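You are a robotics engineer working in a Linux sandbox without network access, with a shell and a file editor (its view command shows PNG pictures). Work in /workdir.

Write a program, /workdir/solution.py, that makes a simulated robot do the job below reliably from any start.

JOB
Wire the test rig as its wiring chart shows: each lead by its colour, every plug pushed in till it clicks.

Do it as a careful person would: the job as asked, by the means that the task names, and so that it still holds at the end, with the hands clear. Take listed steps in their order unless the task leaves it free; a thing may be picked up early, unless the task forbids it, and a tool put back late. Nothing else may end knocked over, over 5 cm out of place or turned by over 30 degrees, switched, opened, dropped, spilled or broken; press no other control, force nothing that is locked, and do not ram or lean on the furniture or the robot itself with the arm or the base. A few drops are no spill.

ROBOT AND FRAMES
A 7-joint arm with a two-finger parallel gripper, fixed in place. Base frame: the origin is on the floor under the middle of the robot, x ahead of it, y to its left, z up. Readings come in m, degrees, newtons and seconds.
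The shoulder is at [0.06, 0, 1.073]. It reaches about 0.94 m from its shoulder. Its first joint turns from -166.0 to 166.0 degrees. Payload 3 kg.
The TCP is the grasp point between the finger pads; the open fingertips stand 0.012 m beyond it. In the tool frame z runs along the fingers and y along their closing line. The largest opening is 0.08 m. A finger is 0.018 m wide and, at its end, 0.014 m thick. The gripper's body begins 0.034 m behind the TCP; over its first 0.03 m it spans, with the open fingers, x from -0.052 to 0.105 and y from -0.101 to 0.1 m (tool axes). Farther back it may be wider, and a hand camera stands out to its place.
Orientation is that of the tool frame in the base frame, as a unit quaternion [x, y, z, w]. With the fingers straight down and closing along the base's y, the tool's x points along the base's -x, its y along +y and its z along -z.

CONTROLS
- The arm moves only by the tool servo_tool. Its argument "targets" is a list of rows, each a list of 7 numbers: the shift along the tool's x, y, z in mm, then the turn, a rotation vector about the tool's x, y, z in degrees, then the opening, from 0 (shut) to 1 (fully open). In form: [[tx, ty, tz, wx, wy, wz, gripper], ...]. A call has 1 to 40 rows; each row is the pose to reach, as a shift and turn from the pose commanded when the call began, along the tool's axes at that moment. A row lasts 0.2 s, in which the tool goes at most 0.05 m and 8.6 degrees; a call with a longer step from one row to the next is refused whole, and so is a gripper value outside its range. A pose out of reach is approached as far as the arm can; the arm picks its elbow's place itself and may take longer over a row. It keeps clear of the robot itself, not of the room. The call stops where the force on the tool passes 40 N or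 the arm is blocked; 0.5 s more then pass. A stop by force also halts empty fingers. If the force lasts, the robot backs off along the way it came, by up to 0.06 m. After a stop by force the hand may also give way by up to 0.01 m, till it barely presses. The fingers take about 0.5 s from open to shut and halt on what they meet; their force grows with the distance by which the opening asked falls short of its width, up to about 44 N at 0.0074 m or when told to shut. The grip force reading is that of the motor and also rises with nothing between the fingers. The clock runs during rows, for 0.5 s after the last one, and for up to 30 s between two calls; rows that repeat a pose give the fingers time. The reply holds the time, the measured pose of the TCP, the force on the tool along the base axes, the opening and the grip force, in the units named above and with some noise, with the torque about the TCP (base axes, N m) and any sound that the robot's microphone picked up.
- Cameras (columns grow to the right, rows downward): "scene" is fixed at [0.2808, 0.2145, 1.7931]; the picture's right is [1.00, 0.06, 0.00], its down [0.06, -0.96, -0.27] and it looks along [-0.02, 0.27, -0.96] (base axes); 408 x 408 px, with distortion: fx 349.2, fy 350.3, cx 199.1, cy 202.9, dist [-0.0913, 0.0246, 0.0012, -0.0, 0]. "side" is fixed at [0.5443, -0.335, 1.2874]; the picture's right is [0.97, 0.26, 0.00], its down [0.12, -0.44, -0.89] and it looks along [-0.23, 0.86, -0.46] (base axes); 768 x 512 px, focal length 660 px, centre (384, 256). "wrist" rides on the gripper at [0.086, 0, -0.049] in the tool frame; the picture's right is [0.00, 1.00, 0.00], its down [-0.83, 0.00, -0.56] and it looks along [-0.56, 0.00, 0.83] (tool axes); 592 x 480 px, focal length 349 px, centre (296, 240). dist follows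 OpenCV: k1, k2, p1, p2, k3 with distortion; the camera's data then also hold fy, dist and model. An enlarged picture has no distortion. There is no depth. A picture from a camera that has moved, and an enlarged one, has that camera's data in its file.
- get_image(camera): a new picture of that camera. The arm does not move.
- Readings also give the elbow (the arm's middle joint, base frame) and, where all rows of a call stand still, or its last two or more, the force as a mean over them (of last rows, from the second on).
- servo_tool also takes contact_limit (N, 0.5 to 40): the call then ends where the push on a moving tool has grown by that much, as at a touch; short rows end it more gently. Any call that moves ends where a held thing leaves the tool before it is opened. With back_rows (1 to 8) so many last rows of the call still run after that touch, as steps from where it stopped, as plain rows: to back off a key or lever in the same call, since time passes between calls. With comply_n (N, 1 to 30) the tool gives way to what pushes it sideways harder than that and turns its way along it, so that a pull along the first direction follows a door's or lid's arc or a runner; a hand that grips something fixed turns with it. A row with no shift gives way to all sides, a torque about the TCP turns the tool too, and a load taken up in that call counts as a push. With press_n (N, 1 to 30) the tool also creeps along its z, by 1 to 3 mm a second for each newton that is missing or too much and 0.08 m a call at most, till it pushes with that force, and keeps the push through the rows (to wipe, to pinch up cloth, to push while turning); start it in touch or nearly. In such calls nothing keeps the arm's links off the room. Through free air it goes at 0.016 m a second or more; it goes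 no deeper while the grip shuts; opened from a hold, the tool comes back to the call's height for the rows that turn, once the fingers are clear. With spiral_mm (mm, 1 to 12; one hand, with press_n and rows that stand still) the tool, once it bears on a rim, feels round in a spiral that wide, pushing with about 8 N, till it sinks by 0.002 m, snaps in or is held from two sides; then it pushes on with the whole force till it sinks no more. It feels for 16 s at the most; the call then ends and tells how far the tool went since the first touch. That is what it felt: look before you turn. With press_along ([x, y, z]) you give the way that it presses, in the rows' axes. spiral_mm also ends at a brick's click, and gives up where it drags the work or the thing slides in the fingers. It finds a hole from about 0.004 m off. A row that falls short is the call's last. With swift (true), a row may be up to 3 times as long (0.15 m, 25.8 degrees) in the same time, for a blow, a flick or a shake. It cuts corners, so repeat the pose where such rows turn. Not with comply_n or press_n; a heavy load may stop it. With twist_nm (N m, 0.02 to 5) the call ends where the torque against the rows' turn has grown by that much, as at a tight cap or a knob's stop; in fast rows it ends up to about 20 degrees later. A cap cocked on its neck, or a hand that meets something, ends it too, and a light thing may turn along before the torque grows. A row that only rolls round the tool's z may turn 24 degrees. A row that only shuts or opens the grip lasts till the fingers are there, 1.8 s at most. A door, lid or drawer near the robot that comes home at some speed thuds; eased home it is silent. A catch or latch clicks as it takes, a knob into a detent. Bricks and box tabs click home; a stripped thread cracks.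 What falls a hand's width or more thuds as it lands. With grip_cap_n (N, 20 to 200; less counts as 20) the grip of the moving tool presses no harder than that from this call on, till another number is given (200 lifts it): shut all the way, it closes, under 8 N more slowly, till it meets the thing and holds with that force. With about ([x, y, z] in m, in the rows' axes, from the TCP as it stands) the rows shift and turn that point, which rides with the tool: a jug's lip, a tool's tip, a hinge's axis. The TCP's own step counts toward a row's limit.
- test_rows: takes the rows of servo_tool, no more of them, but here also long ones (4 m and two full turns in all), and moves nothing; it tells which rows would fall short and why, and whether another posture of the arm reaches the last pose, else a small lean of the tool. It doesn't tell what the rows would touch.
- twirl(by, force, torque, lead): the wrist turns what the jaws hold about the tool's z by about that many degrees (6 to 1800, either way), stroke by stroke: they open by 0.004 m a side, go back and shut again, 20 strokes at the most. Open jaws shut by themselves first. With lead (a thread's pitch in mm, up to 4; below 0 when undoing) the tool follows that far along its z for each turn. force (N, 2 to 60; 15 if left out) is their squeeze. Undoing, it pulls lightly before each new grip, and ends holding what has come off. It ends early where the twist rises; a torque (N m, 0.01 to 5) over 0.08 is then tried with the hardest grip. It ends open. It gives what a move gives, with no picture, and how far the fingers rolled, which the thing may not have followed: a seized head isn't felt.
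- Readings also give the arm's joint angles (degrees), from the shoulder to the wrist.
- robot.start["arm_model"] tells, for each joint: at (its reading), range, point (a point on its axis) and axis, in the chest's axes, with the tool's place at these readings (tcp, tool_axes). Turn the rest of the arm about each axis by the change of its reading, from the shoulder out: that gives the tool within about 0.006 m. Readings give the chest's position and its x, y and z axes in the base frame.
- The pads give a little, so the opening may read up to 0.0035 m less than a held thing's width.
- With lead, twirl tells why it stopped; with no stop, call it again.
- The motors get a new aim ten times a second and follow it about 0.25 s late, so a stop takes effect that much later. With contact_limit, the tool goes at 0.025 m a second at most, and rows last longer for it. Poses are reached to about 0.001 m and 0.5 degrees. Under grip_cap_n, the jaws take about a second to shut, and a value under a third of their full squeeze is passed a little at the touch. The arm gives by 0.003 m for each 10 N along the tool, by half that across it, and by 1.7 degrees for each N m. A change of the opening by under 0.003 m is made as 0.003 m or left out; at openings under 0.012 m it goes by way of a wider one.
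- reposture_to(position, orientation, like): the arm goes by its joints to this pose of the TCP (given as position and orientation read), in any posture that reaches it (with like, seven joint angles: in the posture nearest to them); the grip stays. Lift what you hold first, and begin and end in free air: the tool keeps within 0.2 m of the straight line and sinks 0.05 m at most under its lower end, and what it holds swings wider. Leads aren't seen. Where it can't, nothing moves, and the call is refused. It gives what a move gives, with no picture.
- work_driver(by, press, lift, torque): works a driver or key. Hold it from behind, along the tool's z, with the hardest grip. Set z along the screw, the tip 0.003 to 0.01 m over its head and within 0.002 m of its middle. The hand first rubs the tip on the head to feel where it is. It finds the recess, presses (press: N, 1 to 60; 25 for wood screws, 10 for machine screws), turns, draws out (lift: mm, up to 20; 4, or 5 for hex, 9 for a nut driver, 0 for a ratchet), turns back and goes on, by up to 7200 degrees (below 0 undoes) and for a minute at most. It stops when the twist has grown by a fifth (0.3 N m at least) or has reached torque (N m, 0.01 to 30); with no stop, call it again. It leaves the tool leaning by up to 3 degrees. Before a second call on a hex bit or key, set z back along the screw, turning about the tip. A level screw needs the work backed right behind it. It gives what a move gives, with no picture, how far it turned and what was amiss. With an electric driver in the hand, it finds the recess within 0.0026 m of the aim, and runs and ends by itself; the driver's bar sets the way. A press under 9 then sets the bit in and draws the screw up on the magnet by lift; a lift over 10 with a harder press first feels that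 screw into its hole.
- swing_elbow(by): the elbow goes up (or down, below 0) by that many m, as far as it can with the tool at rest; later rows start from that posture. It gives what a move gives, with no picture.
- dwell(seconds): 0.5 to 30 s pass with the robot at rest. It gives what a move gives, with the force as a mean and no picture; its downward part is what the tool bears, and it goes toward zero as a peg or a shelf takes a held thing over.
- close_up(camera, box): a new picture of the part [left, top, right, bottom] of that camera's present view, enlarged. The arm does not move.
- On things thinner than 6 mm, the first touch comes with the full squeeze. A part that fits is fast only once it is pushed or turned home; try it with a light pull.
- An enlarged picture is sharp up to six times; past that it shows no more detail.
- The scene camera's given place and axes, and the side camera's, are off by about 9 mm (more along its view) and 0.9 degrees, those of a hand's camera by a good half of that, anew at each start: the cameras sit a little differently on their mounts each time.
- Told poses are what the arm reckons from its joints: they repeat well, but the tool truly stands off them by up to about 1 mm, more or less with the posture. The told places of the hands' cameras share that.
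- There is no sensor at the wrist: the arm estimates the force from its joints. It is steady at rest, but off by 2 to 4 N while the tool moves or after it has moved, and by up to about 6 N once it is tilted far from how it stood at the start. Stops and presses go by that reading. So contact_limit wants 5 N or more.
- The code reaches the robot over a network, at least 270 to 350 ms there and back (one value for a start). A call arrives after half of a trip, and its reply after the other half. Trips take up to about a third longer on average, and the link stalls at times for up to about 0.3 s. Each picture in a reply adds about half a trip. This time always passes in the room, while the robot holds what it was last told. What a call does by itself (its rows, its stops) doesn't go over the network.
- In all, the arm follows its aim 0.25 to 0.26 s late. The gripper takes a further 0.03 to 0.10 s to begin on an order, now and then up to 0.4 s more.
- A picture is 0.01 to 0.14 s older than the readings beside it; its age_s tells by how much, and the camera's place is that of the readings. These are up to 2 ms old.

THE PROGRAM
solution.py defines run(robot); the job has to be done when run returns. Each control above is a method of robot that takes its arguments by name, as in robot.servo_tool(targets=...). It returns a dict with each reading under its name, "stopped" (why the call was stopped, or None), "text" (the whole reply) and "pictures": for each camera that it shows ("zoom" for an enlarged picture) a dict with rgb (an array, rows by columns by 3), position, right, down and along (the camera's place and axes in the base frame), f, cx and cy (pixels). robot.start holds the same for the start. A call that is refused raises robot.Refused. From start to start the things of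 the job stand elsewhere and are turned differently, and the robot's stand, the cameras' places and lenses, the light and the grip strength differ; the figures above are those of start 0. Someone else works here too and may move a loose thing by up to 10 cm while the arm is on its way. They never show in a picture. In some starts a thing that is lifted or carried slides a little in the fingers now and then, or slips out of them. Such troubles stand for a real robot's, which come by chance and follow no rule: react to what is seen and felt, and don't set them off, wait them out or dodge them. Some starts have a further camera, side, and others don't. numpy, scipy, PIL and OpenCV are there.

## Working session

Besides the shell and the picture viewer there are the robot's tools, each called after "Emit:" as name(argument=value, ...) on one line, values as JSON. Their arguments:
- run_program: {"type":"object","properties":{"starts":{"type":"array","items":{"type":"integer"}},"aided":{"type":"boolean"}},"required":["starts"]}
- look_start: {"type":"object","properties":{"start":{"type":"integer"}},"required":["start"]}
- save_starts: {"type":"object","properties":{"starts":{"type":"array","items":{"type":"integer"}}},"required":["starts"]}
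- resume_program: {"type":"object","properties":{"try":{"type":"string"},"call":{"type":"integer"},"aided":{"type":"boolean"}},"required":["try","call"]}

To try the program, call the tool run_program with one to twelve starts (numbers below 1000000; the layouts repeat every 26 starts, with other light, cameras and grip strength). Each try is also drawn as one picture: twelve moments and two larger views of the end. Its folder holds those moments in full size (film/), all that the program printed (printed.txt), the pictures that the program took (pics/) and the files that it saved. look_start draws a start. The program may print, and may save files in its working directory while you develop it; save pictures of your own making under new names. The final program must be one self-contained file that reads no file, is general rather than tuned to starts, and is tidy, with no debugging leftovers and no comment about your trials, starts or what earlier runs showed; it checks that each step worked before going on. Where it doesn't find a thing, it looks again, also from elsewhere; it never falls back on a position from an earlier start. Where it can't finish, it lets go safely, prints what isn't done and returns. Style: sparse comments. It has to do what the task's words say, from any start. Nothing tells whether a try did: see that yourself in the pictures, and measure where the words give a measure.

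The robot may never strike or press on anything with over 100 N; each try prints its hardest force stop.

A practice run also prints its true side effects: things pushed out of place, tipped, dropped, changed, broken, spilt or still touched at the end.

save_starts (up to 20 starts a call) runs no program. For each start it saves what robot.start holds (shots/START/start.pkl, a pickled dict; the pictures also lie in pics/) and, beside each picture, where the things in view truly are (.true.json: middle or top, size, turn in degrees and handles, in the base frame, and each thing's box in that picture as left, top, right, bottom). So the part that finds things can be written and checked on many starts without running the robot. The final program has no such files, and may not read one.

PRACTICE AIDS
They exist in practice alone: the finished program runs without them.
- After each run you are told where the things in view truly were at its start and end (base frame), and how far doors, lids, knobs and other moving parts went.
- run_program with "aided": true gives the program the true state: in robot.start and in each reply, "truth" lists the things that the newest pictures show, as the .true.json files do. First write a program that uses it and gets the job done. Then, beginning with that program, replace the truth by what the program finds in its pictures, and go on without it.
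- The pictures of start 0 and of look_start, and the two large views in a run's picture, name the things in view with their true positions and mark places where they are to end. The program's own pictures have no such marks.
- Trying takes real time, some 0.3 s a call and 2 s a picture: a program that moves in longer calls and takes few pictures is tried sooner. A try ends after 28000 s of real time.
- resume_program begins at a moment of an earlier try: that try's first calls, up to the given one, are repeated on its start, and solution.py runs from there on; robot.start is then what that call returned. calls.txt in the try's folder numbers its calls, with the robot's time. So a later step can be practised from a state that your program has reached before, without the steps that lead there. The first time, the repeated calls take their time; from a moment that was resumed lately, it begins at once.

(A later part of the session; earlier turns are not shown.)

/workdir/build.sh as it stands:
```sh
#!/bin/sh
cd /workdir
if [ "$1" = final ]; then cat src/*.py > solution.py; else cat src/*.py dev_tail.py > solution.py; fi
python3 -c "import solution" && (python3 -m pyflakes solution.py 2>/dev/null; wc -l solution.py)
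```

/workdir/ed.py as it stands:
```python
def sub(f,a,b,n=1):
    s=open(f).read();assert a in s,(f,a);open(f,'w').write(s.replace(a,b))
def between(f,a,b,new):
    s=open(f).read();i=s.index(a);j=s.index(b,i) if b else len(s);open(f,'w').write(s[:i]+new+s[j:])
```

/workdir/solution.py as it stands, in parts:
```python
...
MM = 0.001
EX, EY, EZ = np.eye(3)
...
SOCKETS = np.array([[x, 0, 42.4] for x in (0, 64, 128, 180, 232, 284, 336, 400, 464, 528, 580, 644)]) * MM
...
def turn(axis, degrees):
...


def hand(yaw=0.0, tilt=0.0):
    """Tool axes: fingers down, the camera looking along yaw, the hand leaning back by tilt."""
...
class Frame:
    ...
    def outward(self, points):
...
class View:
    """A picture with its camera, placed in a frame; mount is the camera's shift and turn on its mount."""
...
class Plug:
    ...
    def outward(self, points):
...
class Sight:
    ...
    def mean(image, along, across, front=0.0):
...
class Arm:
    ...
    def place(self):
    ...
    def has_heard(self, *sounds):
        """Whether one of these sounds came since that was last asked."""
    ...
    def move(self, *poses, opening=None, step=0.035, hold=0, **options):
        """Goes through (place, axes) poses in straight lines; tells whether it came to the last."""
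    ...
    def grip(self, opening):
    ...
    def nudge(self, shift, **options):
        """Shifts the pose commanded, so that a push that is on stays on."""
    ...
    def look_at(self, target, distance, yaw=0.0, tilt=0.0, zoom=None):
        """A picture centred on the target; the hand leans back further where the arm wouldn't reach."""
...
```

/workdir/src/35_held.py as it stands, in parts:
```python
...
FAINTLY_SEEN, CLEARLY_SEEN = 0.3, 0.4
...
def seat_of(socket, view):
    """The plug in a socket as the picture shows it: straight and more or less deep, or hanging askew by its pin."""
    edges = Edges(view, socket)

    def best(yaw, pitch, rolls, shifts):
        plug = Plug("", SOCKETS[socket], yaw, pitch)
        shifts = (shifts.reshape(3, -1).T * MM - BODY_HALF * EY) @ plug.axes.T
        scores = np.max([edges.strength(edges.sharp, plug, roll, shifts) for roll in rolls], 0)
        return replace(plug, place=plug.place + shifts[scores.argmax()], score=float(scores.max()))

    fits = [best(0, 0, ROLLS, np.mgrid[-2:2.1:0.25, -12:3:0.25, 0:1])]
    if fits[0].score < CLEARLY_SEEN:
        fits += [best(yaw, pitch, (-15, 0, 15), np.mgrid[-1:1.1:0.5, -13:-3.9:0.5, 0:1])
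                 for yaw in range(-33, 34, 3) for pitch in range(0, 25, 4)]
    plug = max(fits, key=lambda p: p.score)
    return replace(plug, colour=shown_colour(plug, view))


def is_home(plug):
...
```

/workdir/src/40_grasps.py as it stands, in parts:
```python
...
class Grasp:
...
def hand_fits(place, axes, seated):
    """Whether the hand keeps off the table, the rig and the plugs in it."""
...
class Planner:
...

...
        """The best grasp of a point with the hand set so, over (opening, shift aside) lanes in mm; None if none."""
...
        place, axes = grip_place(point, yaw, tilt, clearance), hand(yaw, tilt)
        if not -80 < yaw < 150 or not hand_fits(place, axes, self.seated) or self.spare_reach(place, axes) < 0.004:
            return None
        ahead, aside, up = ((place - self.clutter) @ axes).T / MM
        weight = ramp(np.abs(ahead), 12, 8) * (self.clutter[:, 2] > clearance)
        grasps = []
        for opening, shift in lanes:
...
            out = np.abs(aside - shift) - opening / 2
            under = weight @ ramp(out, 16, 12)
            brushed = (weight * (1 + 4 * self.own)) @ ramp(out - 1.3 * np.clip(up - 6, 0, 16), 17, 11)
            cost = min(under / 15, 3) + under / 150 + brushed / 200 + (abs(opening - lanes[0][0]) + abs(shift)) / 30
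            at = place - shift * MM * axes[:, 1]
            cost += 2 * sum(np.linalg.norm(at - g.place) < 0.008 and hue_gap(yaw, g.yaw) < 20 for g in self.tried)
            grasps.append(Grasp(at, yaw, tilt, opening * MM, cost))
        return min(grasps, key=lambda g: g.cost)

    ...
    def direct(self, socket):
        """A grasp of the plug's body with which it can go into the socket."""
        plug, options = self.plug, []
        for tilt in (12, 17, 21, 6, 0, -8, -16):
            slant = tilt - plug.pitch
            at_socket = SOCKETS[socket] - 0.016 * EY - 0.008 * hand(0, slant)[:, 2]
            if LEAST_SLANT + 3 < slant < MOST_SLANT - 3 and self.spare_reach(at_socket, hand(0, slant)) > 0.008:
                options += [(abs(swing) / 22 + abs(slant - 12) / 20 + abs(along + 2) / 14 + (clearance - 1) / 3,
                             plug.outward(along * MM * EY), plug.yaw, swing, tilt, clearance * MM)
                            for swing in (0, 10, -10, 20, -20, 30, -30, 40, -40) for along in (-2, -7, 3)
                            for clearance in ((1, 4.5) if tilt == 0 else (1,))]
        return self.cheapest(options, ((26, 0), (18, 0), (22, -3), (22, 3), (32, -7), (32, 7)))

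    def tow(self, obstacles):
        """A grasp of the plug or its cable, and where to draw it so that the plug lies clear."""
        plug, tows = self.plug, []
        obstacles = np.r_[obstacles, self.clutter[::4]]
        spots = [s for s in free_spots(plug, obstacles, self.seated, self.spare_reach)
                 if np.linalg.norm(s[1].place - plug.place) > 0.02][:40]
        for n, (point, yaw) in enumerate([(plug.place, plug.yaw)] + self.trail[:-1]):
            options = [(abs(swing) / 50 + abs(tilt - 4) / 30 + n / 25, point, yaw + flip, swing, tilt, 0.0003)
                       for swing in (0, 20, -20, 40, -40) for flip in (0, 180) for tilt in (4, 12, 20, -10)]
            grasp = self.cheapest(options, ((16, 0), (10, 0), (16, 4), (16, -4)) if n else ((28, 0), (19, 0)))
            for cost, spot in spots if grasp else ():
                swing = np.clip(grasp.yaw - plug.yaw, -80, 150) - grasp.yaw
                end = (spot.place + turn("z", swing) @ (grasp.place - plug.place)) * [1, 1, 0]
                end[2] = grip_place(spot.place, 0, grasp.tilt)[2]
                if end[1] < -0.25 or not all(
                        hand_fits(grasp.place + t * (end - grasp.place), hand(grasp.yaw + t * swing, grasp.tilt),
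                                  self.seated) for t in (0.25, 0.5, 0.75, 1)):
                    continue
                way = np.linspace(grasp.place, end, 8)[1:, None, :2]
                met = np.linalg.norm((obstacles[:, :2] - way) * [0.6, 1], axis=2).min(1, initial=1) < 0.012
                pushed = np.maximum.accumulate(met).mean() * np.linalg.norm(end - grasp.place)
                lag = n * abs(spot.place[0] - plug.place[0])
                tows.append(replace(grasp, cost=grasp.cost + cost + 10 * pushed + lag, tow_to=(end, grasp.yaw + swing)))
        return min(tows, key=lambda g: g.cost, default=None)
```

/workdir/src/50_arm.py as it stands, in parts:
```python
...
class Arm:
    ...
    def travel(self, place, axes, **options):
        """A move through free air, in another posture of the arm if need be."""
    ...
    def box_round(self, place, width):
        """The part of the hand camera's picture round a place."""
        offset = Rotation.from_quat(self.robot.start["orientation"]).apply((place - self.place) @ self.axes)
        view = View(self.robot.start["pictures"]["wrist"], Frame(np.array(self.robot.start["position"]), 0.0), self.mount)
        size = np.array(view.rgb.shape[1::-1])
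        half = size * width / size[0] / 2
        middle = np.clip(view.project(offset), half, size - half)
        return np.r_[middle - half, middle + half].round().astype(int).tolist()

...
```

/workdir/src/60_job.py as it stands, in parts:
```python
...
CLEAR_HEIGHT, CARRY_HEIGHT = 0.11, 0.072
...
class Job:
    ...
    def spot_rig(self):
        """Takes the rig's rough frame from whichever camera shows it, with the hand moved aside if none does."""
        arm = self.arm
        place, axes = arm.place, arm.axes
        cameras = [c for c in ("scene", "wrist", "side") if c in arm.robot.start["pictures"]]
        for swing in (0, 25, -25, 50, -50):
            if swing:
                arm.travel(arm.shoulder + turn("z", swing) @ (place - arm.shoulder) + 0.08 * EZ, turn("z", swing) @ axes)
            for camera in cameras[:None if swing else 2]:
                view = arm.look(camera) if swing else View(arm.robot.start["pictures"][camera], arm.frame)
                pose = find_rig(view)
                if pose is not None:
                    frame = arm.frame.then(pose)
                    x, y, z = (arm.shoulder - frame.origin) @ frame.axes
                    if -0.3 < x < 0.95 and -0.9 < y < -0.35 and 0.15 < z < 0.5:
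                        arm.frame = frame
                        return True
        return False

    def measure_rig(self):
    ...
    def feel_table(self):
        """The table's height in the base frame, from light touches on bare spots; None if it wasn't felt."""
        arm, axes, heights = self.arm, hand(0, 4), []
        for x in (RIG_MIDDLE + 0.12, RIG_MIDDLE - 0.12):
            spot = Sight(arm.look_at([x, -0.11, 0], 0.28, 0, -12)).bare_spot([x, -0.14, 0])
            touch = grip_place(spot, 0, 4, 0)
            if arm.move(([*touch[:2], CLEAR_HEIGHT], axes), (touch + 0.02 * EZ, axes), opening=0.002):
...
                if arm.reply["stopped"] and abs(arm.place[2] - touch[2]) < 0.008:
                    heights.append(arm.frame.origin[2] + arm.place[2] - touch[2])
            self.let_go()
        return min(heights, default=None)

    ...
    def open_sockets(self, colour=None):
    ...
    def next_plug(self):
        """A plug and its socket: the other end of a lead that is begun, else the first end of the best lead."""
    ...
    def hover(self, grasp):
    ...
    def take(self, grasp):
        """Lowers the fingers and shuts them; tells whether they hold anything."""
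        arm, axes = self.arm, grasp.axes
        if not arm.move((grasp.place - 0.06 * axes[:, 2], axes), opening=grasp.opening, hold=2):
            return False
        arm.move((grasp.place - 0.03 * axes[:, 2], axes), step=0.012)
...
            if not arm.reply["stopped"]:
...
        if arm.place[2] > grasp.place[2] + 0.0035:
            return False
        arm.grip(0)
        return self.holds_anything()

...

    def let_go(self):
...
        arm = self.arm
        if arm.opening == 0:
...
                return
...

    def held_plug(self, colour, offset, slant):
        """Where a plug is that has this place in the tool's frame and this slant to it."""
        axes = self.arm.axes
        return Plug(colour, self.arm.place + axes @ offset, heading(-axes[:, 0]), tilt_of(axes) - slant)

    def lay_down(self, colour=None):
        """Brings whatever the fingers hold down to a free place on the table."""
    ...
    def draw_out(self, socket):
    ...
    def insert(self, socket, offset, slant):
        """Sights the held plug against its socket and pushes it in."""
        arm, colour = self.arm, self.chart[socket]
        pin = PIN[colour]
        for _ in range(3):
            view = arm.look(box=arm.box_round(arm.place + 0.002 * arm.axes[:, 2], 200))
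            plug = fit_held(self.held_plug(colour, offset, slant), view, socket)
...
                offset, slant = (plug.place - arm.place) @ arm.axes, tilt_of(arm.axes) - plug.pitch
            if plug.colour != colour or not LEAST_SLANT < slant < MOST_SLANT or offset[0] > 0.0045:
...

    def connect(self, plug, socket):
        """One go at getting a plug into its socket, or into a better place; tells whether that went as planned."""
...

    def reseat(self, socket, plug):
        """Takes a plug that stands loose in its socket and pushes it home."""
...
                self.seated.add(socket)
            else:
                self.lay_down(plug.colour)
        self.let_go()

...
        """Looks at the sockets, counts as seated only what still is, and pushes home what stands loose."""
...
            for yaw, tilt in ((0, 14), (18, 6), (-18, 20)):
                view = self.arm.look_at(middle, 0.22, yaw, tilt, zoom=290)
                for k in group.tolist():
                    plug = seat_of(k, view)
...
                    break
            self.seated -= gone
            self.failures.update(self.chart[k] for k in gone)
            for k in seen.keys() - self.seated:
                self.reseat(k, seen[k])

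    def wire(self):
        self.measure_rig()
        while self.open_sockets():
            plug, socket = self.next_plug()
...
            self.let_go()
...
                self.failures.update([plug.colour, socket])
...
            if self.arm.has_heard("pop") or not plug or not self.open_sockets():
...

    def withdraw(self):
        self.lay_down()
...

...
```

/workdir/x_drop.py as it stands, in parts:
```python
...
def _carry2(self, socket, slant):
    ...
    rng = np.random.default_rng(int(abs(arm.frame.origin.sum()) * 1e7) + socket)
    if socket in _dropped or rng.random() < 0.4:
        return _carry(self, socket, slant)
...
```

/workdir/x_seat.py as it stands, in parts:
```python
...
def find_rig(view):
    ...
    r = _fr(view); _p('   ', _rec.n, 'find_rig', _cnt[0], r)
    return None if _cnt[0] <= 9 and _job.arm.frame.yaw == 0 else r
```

```bash
cd /workdir && python3 - <<'E'
from ed import *
h='src/35_held.py';f='src/60_job.py';g='src/40_grasps.py'
sub(h,'range(-27, 28, 3)','range(-33, 34, 3)')
between(f,'    def reseat(','    def withdraw(','''    def reseat(self, socket, plug):
        """Takes a plug that stands loose in its socket and pushes it home."""
        arm, axes = self.arm, hand(0, 18)
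        grasp = Grasp(plug.outward(-0.003 * EY) - 0.006 * axes[:, 2], 0, 18, 0.032, 0)
        if self.hover(grasp) and self.take(grasp):
            offset = (plug.place - arm.place) @ axes * [1, 0, 1]
            if self.draw_out(socket) and self.insert(socket, offset, grasp.tilt - plug.pitch):
                self.seated.add(socket)
            else:
                self.lay_down(plug.colour)
        self.let_go()

    def inspect(self, sockets):
        """Looks at the sockets, counts as seated only what still is, and pushes home what stands loose."""
        for group in np.array_split(sockets, (len(sockets) + 2) // 3):
            middle, seen = SOCKETS[group].mean(0) - 0.02 * EY, {}
            expected = self.seated.intersection(group.tolist())
            for yaw, tilt in ((0, 14), (18, 6), (-18, 20)):
                view = self.arm.look_at(middle, 0.22, yaw, tilt, zoom=290)
                for k in group.tolist():
                    plug = seat_of(k, view)
                    if plug.colour == self.chart[k] and plug.score > (seen[k].score if k in seen else FAINTLY_SEEN):
                        seen[k] = plug
                gone = {k for k in expected if k not in seen or not is_home(seen[k])}
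                if not gone and all(seen[k].score > CLEARLY_SEEN for k in expected):
                    break
            self.seated -= gone
            self.failures.update(self.chart[k] for k in gone)
            for k in seen.keys() - self.seated:
                self.reseat(k, seen[k])

    def wire(self):
        self.measure_rig()
        while self.open_sockets():
            plug, socket = self.next_plug()
            went_well = plug and self.connect(plug, socket)
            self.let_go()
            if plug and not went_well:
                self.failures.update([plug.colour, socket])
                self.inspect([socket])
            if self.arm.has_heard("pop") or not plug or not self.open_sockets():
                self.inspect(range(len(SOCKETS)))

''')
sub(f,'if plug.score > 0.3:','if plug.score > FAINTLY_SEEN:')
between(f,'    def let_go(','    def held_plug(','''    def let_go(self):
        """Opens the fingers and lifts them; where a cable is caught on them, they narrow and give way to it."""
        arm = self.arm
        if arm.opening == 0:
            arm.grip(max(arm.width + 0.01, 0.022 if arm.place[2] > 0.035 else 0.028))
        for opening in (arm.opening, 0.02, 0.012, 0.012):
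            axes, rise = arm.axes, CLEAR_HEIGHT - arm.place[2]
            if rise < 0.01 or arm.move((arm.place - rise * axes[:, 2], axes), opening=opening, contact_limit=8):
                return
            if arm.place[1] < -0.06 and hand_fits(arm.place + 0.015 * EY, axes, self.seated):
                arm.nudge(0.015 * EY, contact_limit=8)

''')
sub(f,'''                arm.move((touch - 0.011 * EZ, axes), step=0.001, contact_limit=6)
                if arm.reply["stopped"] and abs(arm.place[2] - touch[2]) < 0.008:
''','''                if arm.move((touch + 0.009 * EZ, axes), step=0.002, contact_limit=6):
                    arm.move((touch - 0.01 * EZ, axes), step=0.0004, contact_limit=5)
                if arm.reply["stopped"] and abs(arm.place[2] - touch[2]) < 0.008:
''')
sub(f,'''        arm.move((grasp.place - 0.008 * axes[:, 2], axes), contact_limit=6)
        if not arm.reply["stopped"]:
            arm.move((grasp.place, axes), step=0.002, contact_limit=6)
''','''        for short, step in ((0.016, 0.005), (0.003, 0.002), (0, 0.0005)):
            if not arm.reply["stopped"]:
                arm.move((grasp.place - short * axes[:, 2], axes), step=step, contact_limit=6)
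''')
sub(g,'''    def hold(self, point, yaw, tilt, clearance, lanes):
        """The best grasp of a point with the hand set so, over (opening, shift aside) lanes in mm; None if none."""
        yaw = (yaw + 180) % 360 - 180
''','''    def hold(self, point, yaw, swing, tilt, clearance, lanes):
        """The best grasp of a point with the hand set so, over (opening, shift aside) lanes in mm; None if none."""
        yaw = (yaw + swing + 180) % 360 - 180
        narrowest = min(opening - 2 * abs(shift) for opening, shift in lanes) + 21 * np.tan(np.radians(abs(swing)))
''')
sub(g,'''        for opening, shift in lanes:
            out =''','''        for opening, shift in lanes:
            opening = max(opening, narrowest + 2 * abs(shift))
            out =''')
sub(g,'plug.outward(along * MM * EY), plug.yaw + swing, tilt','plug.outward(along * MM * EY), plug.yaw, swing, tilt')
sub(g,'point, yaw + swing + flip, tilt','point, yaw + flip, swing, tilt')
E
./build.sh; grep -n "find_rig\|REFUSED\|spot_rig" runs/014_start18/trace.txt | cut -c1-140 | head -20; awk 'length>120' solution.py | head -20
```

```text
1421 solution.py
1:    0 find_rig 1 [  0.18947433   0.81600228   0.73648346 -44.90469689]
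2:    0 find_rig 2 [  0.18650125   0.81648588   0.71127614 -46.67156207]
3:   1 t2 spot_rig [-131.2, 374.9, 1073.9] F [2.9, 1.0, -0.1] w 79.9  
4:REFUSED reposture_to it found no way there; nothing moved
5:    3 find_rig 3 [  0.18935639   0.8159588    0.73712693 -44.91377246]
6:    4 find_rig 4 [  0.20149825   0.83305166   0.71446794 -48.80057034]
7:    5 find_rig 5 [  0.17928104   0.81815559   0.73061708 -45.51595067]
8:   6 t6 spot_rig [97.4, 428.8, 1130.2] F [-0.9, 0.2, 0.1] w 79.9  
9:    7 find_rig 6 [  0.18947764   0.81605648   0.73663116 -44.91511382]
10:    8 find_rig 7 None
11:    9 find_rig 8 [  0.18016574   0.81858415   0.73016853 -45.5840369 ]
12:   10 t10 spot_rig [-59.8, 328.2, 1130.1] F [2.3, 1.7, 0.6] w 79.9  
13:   11 t15 spot_rig [-343.8, 146.3, 1131.3] F [1.1, -1.1, 0.6] w 79.9  
14:    12 find_rig 9 [  0.18943474   0.81600874   0.73654495 -44.88917495]
15:    13 find_rig 10 None
16:    14 find_rig 11 [  0.18226934   0.81905433   0.72980163 -45.66897656]
17:REFUSED reposture_to it found no way there; nothing moved
18:    17 find_rig 12 None
19:    20 find_rig 13 [-0.00526858 -0.00056823 -0.00061749  0.41224305]
        view = View(self.robot.start["pictures"]["wrist"], Frame(np.array(self.robot.start["position"]), 0.0), self.mount)
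                arm.travel(arm.shoulder + turn("z", swing) @ (place - arm.shoulder) + 0.08 * EZ, turn("z", swing) @ axes)
            arm.move((arm.place + 0.005 * EZ, arm.axes), (end + 0.005 * EZ, axes), (end + MM * EZ, axes), contact_limit=7)
        return "still open: " + ", ".join(f"socket {k + 1} from the left ({self.chart[k]})" for k in self.open_sockets())
    if isinstance(x, Plug): return f'<{x.colour} {(x.place*1000).round(1).tolist()} yaw {x.yaw:.1f} pitch {x.pitch:.1f} s {x.score:.2f}>'
    if isinstance(x, Grasp): return f'<G {(x.place*1000).round(1).tolist()} yaw {x.yaw:.0f} tilt {x.tilt} open {x.opening*1000:.0f} {"TOW "+_short(x.tow_to) if x.tow_to else ""} cost {x.cost:.2f}>'
    if _n[0] != '_' and _n not in ('open_sockets', 'let_go', 'spot_rig', 'obstacles', 'holds_plug', 'holds_anything', 'hover', 'undone', 'held_plug'): _wrap(Job, _n)
    _views.append(dict(picture=pic, origin=self.frame.origin, yaw=self.frame.yaw, mount=self.mount * (camera == 'wrist'), fingers=v.fingers,
                       place=self.place, axes=self.axes, width=self.width, call=_rec.n, box=box, seated=set(_job.seated), truth=_rec.last.get('truth')))
        _p(f'   {_rec.n} t{reply["time"]:.0f} {f.f_code.co_name}', (self.place*1000).round(1).tolist(), 'F', self.force.round(1).tolist(), 'w', round(self.width*1000, 1), reply.get('heard') or '', (reply['stopped'] or '')[:50], *[e[:300] for e in extra])
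        print('seated', len(_job.seated), 'tows', dict(+_job.tows), 'fails', *_fails, 'cpu', round(_time.process_time()), 'real', round(_time.time() - t))
```

```bash
cd /workdir && python3 - <<'E'
from ed import *
f='src/60_job.py';a='src/50_arm.py'
sub(f,'''        for swing in (0, 25, -25, 50, -50):
            if swing:
                arm.travel(arm.shoulder + turn("z", swing) @ (place - arm.shoulder) + 0.08 * EZ, turn("z", swing) @ axes)
''','''        for swing in (0, -20, -35, 10, 35):
            if swing:
                aside = turn("z", swing)
                arm.move((arm.shoulder + aside @ (place - arm.shoulder) + 0.05 * EZ, aside @ axes))
''')
sub(f,'''            arm.move((arm.place + 0.005 * EZ, arm.axes), (end + 0.005 * EZ, axes), (end + MM * EZ, axes), contact_limit=7)
''','''            arm.move((arm.place + 0.005 * EZ, arm.axes), (end + 0.005 * EZ, axes), (end + 0.001 * EZ, axes),
                     contact_limit=7)
''')
sub(f,'''        return "still open: " + ", ".join(f"socket {k + 1} from the left ({self.chart[k]})" for k in self.open_sockets())''',
'''        return "open sockets, from the left: " + ", ".join(f"{k + 1} ({self.chart[k]})" for k in self.open_sockets())''')
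sub(a,'''        offset = Rotation.from_quat(self.robot.start["orientation"]).apply((place - self.place) @ self.axes)
        view = View(self.robot.start["pictures"]["wrist"], Frame(np.array(self.robot.start["position"]), 0.0), self.mount)
''','''        start = self.robot.start
        offset = Rotation.from_quat(start["orientation"]).apply((place - self.place) @ self.axes)
        view = View(start["pictures"]["wrist"], Frame(np.array(start["position"]), 0.0), self.mount)
''')
sub('x_seat.py','_cnt[0] <= 9','_cnt[0] <= 6')
sub('x_drop.py','rng.random() < 0.4','rng.random() < 0.7')
E
./build.sh; cat x_seat.py x_drop.py >> solution.py
```

```text
1424 solution.py
```

Emit:
run_program(starts=[18,6,26,27], aided=true)

```text
start 18: the program ran to its end; ended at 1318 s after 634 calls; force stops 0; side effects: none; picture: runs/015_start18/film.png
truly, at the start (base frame, m): blue lead middle [0.03, 0.677, 0.743]; blue plug middle [0.084, 0.762, 0.746], turned -48.0 degrees; blue plug middle [0.119, 0.723, 0.746], turned -48.0 degrees; yellow lead middle [0.119, 0.546, 0.743]; yellow plug middle [0.163, 0.639, 0.746], turned -40.0 degrees; yellow plug middle [0.203, 0.606, 0.746], turned -40.0 degrees; white lead middle [0.277, 0.477, 0.744]; white plug middle [0.284, 0.578, 0.746], turned -17.0 degrees; white plug middle [0.331, 0.566, 0.747], turned -20.0 degrees; green lead middle [0.341, 0.43, 0.744]; green plug middle [0.373, 0.522, 0.746], turned -36.0 degrees; green plug middle [0.416, 0.499, 0.746], turned -32.0 degrees; orange lead middle [0.409, 0.299, 0.743]; orange plug middle [0.46, 0.386, 0.746], turned -45.0 degrees; orange plug middle [0.496, 0.349, 0.746], turned -45.0 degrees; red lead middle [0.442, 0.169, 0.742]
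truly, at the end (base frame, m): blue lead middle [0.143, 0.689, 0.761]; blue plug middle [0.16, 0.802, 0.782], turned -45.0 degrees; blue plug middle [0.251, 0.712, 0.782], turned -45.0 degrees; yellow lead middle [0.179, 0.65, 0.762]; yellow plug middle [0.207, 0.759, 0.782], turned -45.0 degrees; yellow plug middle [0.289, 0.676, 0.782], turned -45.0 degrees; white lead middle [0.34, 0.522, 0.767]; white plug middle [0.445, 0.521, 0.782], turned -45.0 degrees; white plug middle [0.326, 0.64, 0.782], turned -45.0 degrees; green lead middle [0.367, 0.471, 0.76]; green plug middle [0.361, 0.601, 0.781], turned -44.0 degrees; green plug middle [0.488, 0.474, 0.782], turned -47.0 degrees; orange lead middle [0.403, 0.437, 0.766]; orange plug middle [0.398, 0.565, 0.782], turned -45.0 degrees; orange plug middle [0.534, 0.429, 0.782], turned -45.0 degrees; red lead middle [0.526, 0.303, 0.762]
seated 12 tows {4: 2, 5: 1, 6: 1, 2: 1} fails g5@80 r11@214 w4@283 w4@309 r10@354 y3@419 b2@484 cpu 124 real 1649

start 6: the program ran to its end; ended at 1218 s after 555 calls; force stops 0; side effects: none; picture: runs/015_start6/film.png
truly, at the start (base frame, m): blue lead middle [0.754, 0.059, 0.743]; blue plug middle [0.818, -0.019, 0.746], turned -156.0 degrees; blue plug middle [0.771, -0.04, 0.746], turned -156.0 degrees; yellow lead middle [0.649, 0.019, 0.743]; yellow plug middle [0.711, -0.063, 0.746], turned -158.0 degrees; yellow plug middle [0.663, -0.083, 0.746], turned -158.0 degrees; white lead middle [0.558, -0.111, 0.743]; white plug middle [0.649, -0.159, 0.746], turned -133.0 degrees; white plug middle [0.614, -0.197, 0.746], turned -133.0 degrees; green lead middle [0.473, -0.168, 0.743]; green plug middle [0.518, -0.258, 0.746], turned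 -168.0 degrees; green plug middle [0.467, -0.269, 0.746], turned -168.0 degrees; orange lead middle [0.307, -0.305, 0.744]; orange plug middle [0.408, -0.324, 0.746], turned -111.0 degrees; orange plug middle [0.39, -0.343, 0.747], turned -98.0 degrees; red lead middle [0.264, -0.381, 0.744]
truly, at the end (base frame, m): blue lead middle [0.726, -0.034, 0.763]; blue plug middle [0.838, -0.054, 0.782], turned -135.0 degrees; blue plug middle [0.747, -0.145, 0.782], turned -135.0 degrees; yellow lead middle [0.686, -0.073, 0.762]; yellow plug middle [0.794, -0.101, 0.782], turned -135.0 degrees; yellow plug middle [0.712, -0.183, 0.782], turned -136.0 degrees; white lead middle [0.568, -0.205, 0.765]; white plug middle [0.675, -0.22, 0.782], turned -135.0 degrees; white plug middle [0.556, -0.338, 0.782], turned -135.0 degrees; green lead middle [0.511, -0.257, 0.759]; green plug middle [0.637, -0.255, 0.781], turned -135.0 degrees; green plug middle [0.51, -0.382, 0.782], turned -135.0 degrees; orange lead middle [0.471, -0.298, 0.764]; orange plug middle [0.6, -0.292, 0.782], turned -135.0 degrees; orange plug middle [0.464, -0.427, 0.783], turned -137.0 degrees; red lead middle [0.339, -0.419, 0.762]
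seated 12 tows {4: 1, 9: 1, 2: 1} fails w4@132 w7@155 w4@178 o9@277 b0@404 cpu 120 real 1490

start 26: the program ran to its end; ended at 1346 s after 622 calls; force stops 0; side effects: none; picture: runs/015_start26/film.png
truly, at the start (base frame, m): blue lead middle [0.12, 0.631, 0.743]; blue plug middle [0.121, 0.732, 0.746], turned -16.0 degrees; blue plug middle [0.172, 0.718, 0.746], turned -16.0 degrees; yellow lead middle [0.228, 0.485, 0.743]; yellow plug middle [0.224, 0.577, 0.746], turned -17.0 degrees; yellow plug middle [0.286, 0.583, 0.746], turned -23.0 degrees; white lead middle [0.244, 0.477, 0.745]; white plug middle [0.316, 0.548, 0.747], turned -61.0 degrees; white plug middle [0.34, 0.512, 0.746], turned -56.0 degrees; green lead middle [0.335, 0.389, 0.743]; green plug middle [0.407, 0.46, 0.746], turned -59.0 degrees; green plug middle [0.433, 0.415, 0.746], turned -62.0 degrees; orange lead middle [0.422, 0.343, 0.743]; orange plug middle [0.506, 0.402, 0.746], turned -70.0 degrees; orange plug middle [0.522, 0.353, 0.746], turned -70.0 degrees; red lead middle [0.52, 0.241, 0.743]
truly, at the end (base frame, m): blue lead middle [0.175, 0.655, 0.763]; blue plug middle [0.196, 0.767, 0.782], turned -45.0 degrees; blue plug middle [0.286, 0.676, 0.782], turned -45.0 degrees; yellow lead middle [0.215, 0.615, 0.762]; yellow plug middle [0.243, 0.723, 0.782], turned -45.0 degrees; yellow plug middle [0.324, 0.641, 0.782], turned -45.0 degrees; white lead middle [0.356, 0.479, 0.762]; white plug middle [0.36, 0.603, 0.782], turned -45.0 degrees; white plug middle [0.48, 0.486, 0.782], turned -45.0 degrees; green lead middle [0.402, 0.438, 0.761]; green plug middle [0.396, 0.566, 0.783], turned -45.0 degrees; green plug middle [0.524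, 0.439, 0.782], turned -45.0 degrees; orange lead middle [0.439, 0.402, 0.761]; orange plug middle [0.432, 0.529, 0.782], turned -45.0 degrees; orange plug middle [0.568, 0.394, 0.782], turned -47.0 degrees; red lead middle [0.562, 0.267, 0.762]
seated 12 tows {5: 1, 4: 1, 7: 1} fails o9@46 r10@127 r11@154 w4@349 w4@372 b2@470 b0@491 cpu 139 real 1531

start 27: the program ran to its end; ended at 1134 s after 508 calls; force stops 0; side effects: none; picture: runs/015_start27/film.png
truly, at the start (base frame, m): blue lead middle [0.059, 0.701, 0.743]; blue plug middle [0.138, 0.764, 0.746], turned -66.0 degrees; blue plug middle [0.158, 0.716, 0.746], turned -66.0 degrees; yellow lead middle [0.186, 0.515, 0.744]; yellow plug middle [0.23, 0.609, 0.746], turned -38.0 degrees; yellow plug middle [0.269, 0.575, 0.746], turned -40.0 degrees; white lead middle [0.235, 0.453, 0.744]; white plug middle [0.308, 0.522, 0.747], turned -61.0 degrees; white plug middle [0.337, 0.479, 0.746], turned -62.0 degrees; green lead middle [0.343, 0.369, 0.743]; green plug middle [0.38, 0.462, 0.746], turned -37.0 degrees; green plug middle [0.422, 0.431, 0.746], turned -37.0 degrees; orange lead middle [0.457, 0.276, 0.743]; orange plug middle [0.498, 0.368, 0.746], turned -39.0 degrees; orange plug middle [0.539, 0.335, 0.746], turned -39.0 degrees; red lead middle [0.532, 0.172, 0.743]
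truly, at the end (base frame, m): blue lead middle [0.175, 0.655, 0.763]; blue plug middle [0.195, 0.766, 0.782], turned -45.0 degrees; blue plug middle [0.286, 0.676, 0.782], turned -45.0 degrees; yellow lead middle [0.231, 0.607, 0.764]; yellow plug middle [0.243, 0.723, 0.782], turned -45.0 degrees; yellow plug middle [0.325, 0.641, 0.782], turned -45.0 degrees; white lead middle [0.355, 0.482, 0.761]; white plug middle [0.362, 0.604, 0.782], turned -45.0 degrees; white plug middle [0.48, 0.486, 0.782], turned -45.0 degrees; green lead middle [0.405, 0.438, 0.761]; green plug middle [0.397, 0.566, 0.782], turned -43.0 degrees; green plug middle [0.524, 0.439, 0.782], turned -45.0 degrees; orange lead middle [0.438, 0.403, 0.764]; orange plug middle [0.433, 0.529, 0.782], turned -45.0 degrees; orange plug middle [0.569, 0.394, 0.782], turned -46.0 degrees; red lead middle [0.562, 0.267, 0.762]
seated 12 tows {8: 1, 6: 1, 3: 1} fails g8@40 w4@63 w7@91 cpu 114 real 1402
```

```bash
cd /workdir && cat > t10.py <<'E'
import re,glob,sys
for r in sys.argv[1:]:
    T=open(f'runs/{r}/trace.txt').read().split('\n')
    seat={}
    for l in T:
        m=re.search(r'seat_of \((\d+),.*?<\w+ \[(.*?)\]',l)
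        if m: seat[int(m[1])]=float(m[2].split(',')[1])
    print(r)
    for i,l in enumerate(T):
        m=re.search(r'\[(\d+)-(\d+)\] push_home \(, \[(.*?)\].*True',l)
        if m:
            h=eval(m[3]);n=int(m[2])-int(m[1]);k=int(re.search(r'insert \(, (\d+)',T[i+1])[1])
            s=[]
            for x in T[i-n-1:i]:
                p=re.search(r'(\w+) \[(.*?)\] F \[(.*?)\]',x);s.append(f"{eval(p[2])[1]-h[1]:.1f}/{-eval(p[3])[1]:.0f}N{'*' if 'snap' in x else ''}{'!' if 'stopped' in x else ''}")
            print('  ',k,*s,'seat',seat.get(k))
E
python3 t10.py 015_start26 011_start12 014_start25
```

```text
015_start26
   9 -8.3/-1N! -2.8/6N! -2.0/12N 1.2/17N* seat -14.0
   10 -5.8/3N 0.2/7N* seat -13.8
   1 -9.5/3N -3.4/8N 0.7/17N* seat -14.0
   8 -5.9/4N -3.3/11N 0.7/16N* seat -14.0
   5 -7.7/-1N! -2.2/8N! -2.0/13N -1.6/19N 2.3/22N* seat -11.5
   7 -9.4/2N -2.0/6N 0.7/17N* seat -13.8
   4 -9.4/4N -4.8/9N -0.8/17N* seat -15.2
   2 -6.3/4N -4.1/12N 0.2/16N* seat -14.5
   0 -6.0/3N 0.5/9N* seat -12.8
   3 -9.4/1N -4.0/8N -2.5/18N 1.6/22N* seat -25.4
   6 -5.5/4N -0.6/9N* seat -19.8
   11 -5.8/4N 0.3/8N* seat -19.5
011_start12
   8 -6.3/4N -4.1/12N 0.7/16N* seat -14.2
   5 -5.4/3N -0.2/8N* seat -14.8
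   9 -6.0/2N 0.5/7N* seat -13.8
   6 -6.6/4N -3.7/11N 0.1/17N* seat -13.8
   10 -6.1/2N 0.3/8N* seat -13.8
   11 -6.4/5N -4.4/11N 0.2/16N* seat -13.5
   4 -9.7/1N -3.7/8N 0.6/16N* seat -13.8
   7 -10.2/2N -4.6/9N -0.1/15N* seat -14.2
   3 -9.9/2N -1.0/6N* seat -14.5
   1 -9.5/1N 0.4/6N* seat -13.8
   2 -6.8/3N -3.8/11N 0.5/17N* seat -13.5
   0 -6.5/2N -4.1/12N 0.3/17N* seat -14.0
014_start25
   10 -6.2/4N -3.8/11N 1.1/15N* seat -14.0
   8 -5.7/2N 0.9/8N* seat -13.8
   5 -8.9/0N! -3.4/7N! 0.9/11N* seat -13.2
   4 -10.1/0N 0.7/6N* seat -14.0
   7 -9.9/1N 0.3/6N* seat -14.0
   9 -5.9/3N -0.5/9N* seat -15.8
   0 -7.8/4N -2.9/6N! -2.4/14N 1.8/17N* seat -13.2
   2 -4.9/2N 1.0/8N* seat -14.0
   1 -13.8/-1N! -2.9/6N! 0.4/12N* seat -13.8
   3 -8.5/-0N 1.9/6N* seat -20.5
   6 -6.1/3N -3.3/11N 0.9/15N* seat -21.0
   11 -6.1/3N -3.4/10N 1.2/16N* seat -20.8
```

```bash
cd /workdir && grep -B6 "insert (, 5," runs/011_start12/trace.txt | cut -c1-150; grep -A3 "insert (, 5," runs/011_start12/trace.txt | cut -c1-150; cat > solution.py <<'E'
import numpy as np
from scipy.spatial.transform import Rotation
def run(robot):
    def show(tag, r):
        t = robot.get_image(camera='wrist')['truth']
        print(tag, r['position'], r['ft_force'], r.get('heard'), [x['centre'] for x in t if x['name'] == 'green plug'])
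    r = robot.start; show('at snap', r)
    along = Rotation.from_quat(r['orientation']).inv().apply([1, 0, 0]).tolist()
    for f in (20, 28):
        r = robot.servo_tool(targets=[[0] * 7] * 6, press_n=f, press_along=along); show(f, r)
    r = robot.servo_tool(targets=[[0] * 6 + [0.28]] * 2); show('open', r)
    r = robot.dwell(seconds=3); show('later', r)
E
```

```text
[54-54] fit_held (<green [284.0, -60.5, 41.3] yaw 0.1 pitch 0.1 s 0.00>, v18, 5) -> <green [284.4, -57.8, 40.2] yaw -0.1 pitch -0.7 s 0.46>
[54-54] ring_shift (v18, [284.0, 0.0, 42.4]) -> ([0.0, 0.0, -0.0], 0.8761528)
   55 t103 insert [283.9, -33.4, 50.5] F [-0.6, 0.9, -3.0] w 12.1  
   56 t106 insert [283.6, -25.8, 50.2] F [-0.1, -2.6, -4.3] w 12.1  
   57 t108 press [283.5, -20.6, 50.3] F [2.5, -8.4, -1.0] w 12.1 snap 
[56-57] push_home (, [283.6, -20.4, 50.6], 0.0095) -> True
[53-57] insert (, 5, [-2.0, 0.0, 7.7], 11.5) -> True
[53-57] insert (, 5, [-2.0, 0.0, 7.7], 11.5) -> True
[41-57] connect (, <green [362.2, -52.2, 6.5] yaw 24.0 pitch 0.0 s 1.00>, 5) -> True
   58 t110 let_go [283.5, -20.6, 50.3] F [0.4, 1.8, -3.4] w 22.2  
   59 t111 let_go [283.5, -29.1, 109.1] F [-0.0, 2.0, -1.2] w 22.2  
```

Emit:
resume_program(try="011_start12", call=57, aided=true)

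```text
start 12: the program ran to its end; ended at 120 s after 9 calls; force stops 0; side effects: none; picture: runs/016_start12/film.png
truly, at the start (base frame, m): blue lead middle [0.455, 0.585, 0.743]; blue plug middle [0.556, 0.588, 0.746], turned -103.0 degrees; blue plug middle [0.544, 0.538, 0.746], turned -103.0 degrees; yellow lead middle [0.489, 0.401, 0.743]; yellow plug middle [0.58, 0.45, 0.746], turned -76.0 degrees; yellow plug middle [0.592, 0.399, 0.746], turned -76.0 degrees; white lead middle [0.459, 0.349, 0.745]; white plug middle [0.56, 0.314, 0.747], turned -118.0 degrees; white plug middle [0.528, 0.281, 0.746], turned -119.0 degrees; green lead middle [0.492, 0.219, 0.743]; green plug middle [0.591, 0.199, 0.746], turned -116.0 degrees; green plug middle [0.568, 0.153, 0.746], turned -116.0 degrees; orange lead middle [0.495, 0.021, 0.743]; orange plug middle [0.595, 0.036, 0.746], turned -97.0 degrees; orange plug middle [0.589, -0.016, 0.746], turned -97.0 degrees; red lead middle [0.496, -0.133, 0.743]
truly, at the end (base frame, m): blue lead middle [0.455, 0.585, 0.743]; blue plug middle [0.556, 0.588, 0.746], turned -103.0 degrees; blue plug middle [0.544, 0.538, 0.746], turned -103.0 degrees; yellow lead middle [0.489, 0.401, 0.743]; yellow plug middle [0.58, 0.45, 0.746], turned -76.0 degrees; yellow plug middle [0.592, 0.399, 0.746], turned -76.0 degrees; white lead middle [0.459, 0.349, 0.745]; white plug middle [0.56, 0.314, 0.747], turned -118.0 degrees; white plug middle [0.528, 0.281, 0.746], turned -119.0 degrees; green lead middle [0.543, 0.18, 0.762]; green plug middle [0.631, 0.27, 0.782], turned -90.0 degrees; green plug middle [0.631, 0.09, 0.782], turned -90.0 degrees; orange lead middle [0.495, 0.021, 0.743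]; orange plug middle [0.595, 0.036, 0.746], turned -97.0 degrees; orange plug middle [0.589, -0.016, 0.746], turned -97.0 degrees; red lead middle [0.496, -0.133, 0.743]
at snap [0.6246, 0.2701, 0.7909] [-9.1, -2.8, -0.9] snap [[0.629, 0.27, 0.782], [0.631, 0.09, 0.782]]
20 [0.6262, 0.2701, 0.7908] [-19.5, -3.8, -0.1] None [[0.631, 0.27, 0.782], [0.631, 0.09, 0.782]]
28 [0.6265, 0.27, 0.7906] [-27.3, -5.8, 2.0] None [[0.631, 0.27, 0.782], [0.631, 0.09, 0.782]]
open [0.6265, 0.2699, 0.7906] [1.5, 0.2, -2.5] None [[0.631, 0.27, 0.782], [0.631, 0.09, 0.782]]
later [0.6265, 0.2699, 0.7906] [1.5, 0.1, -2.5] None [[0.631, 0.27, 0.782], [0.631, 0.09, 0.782]]
```

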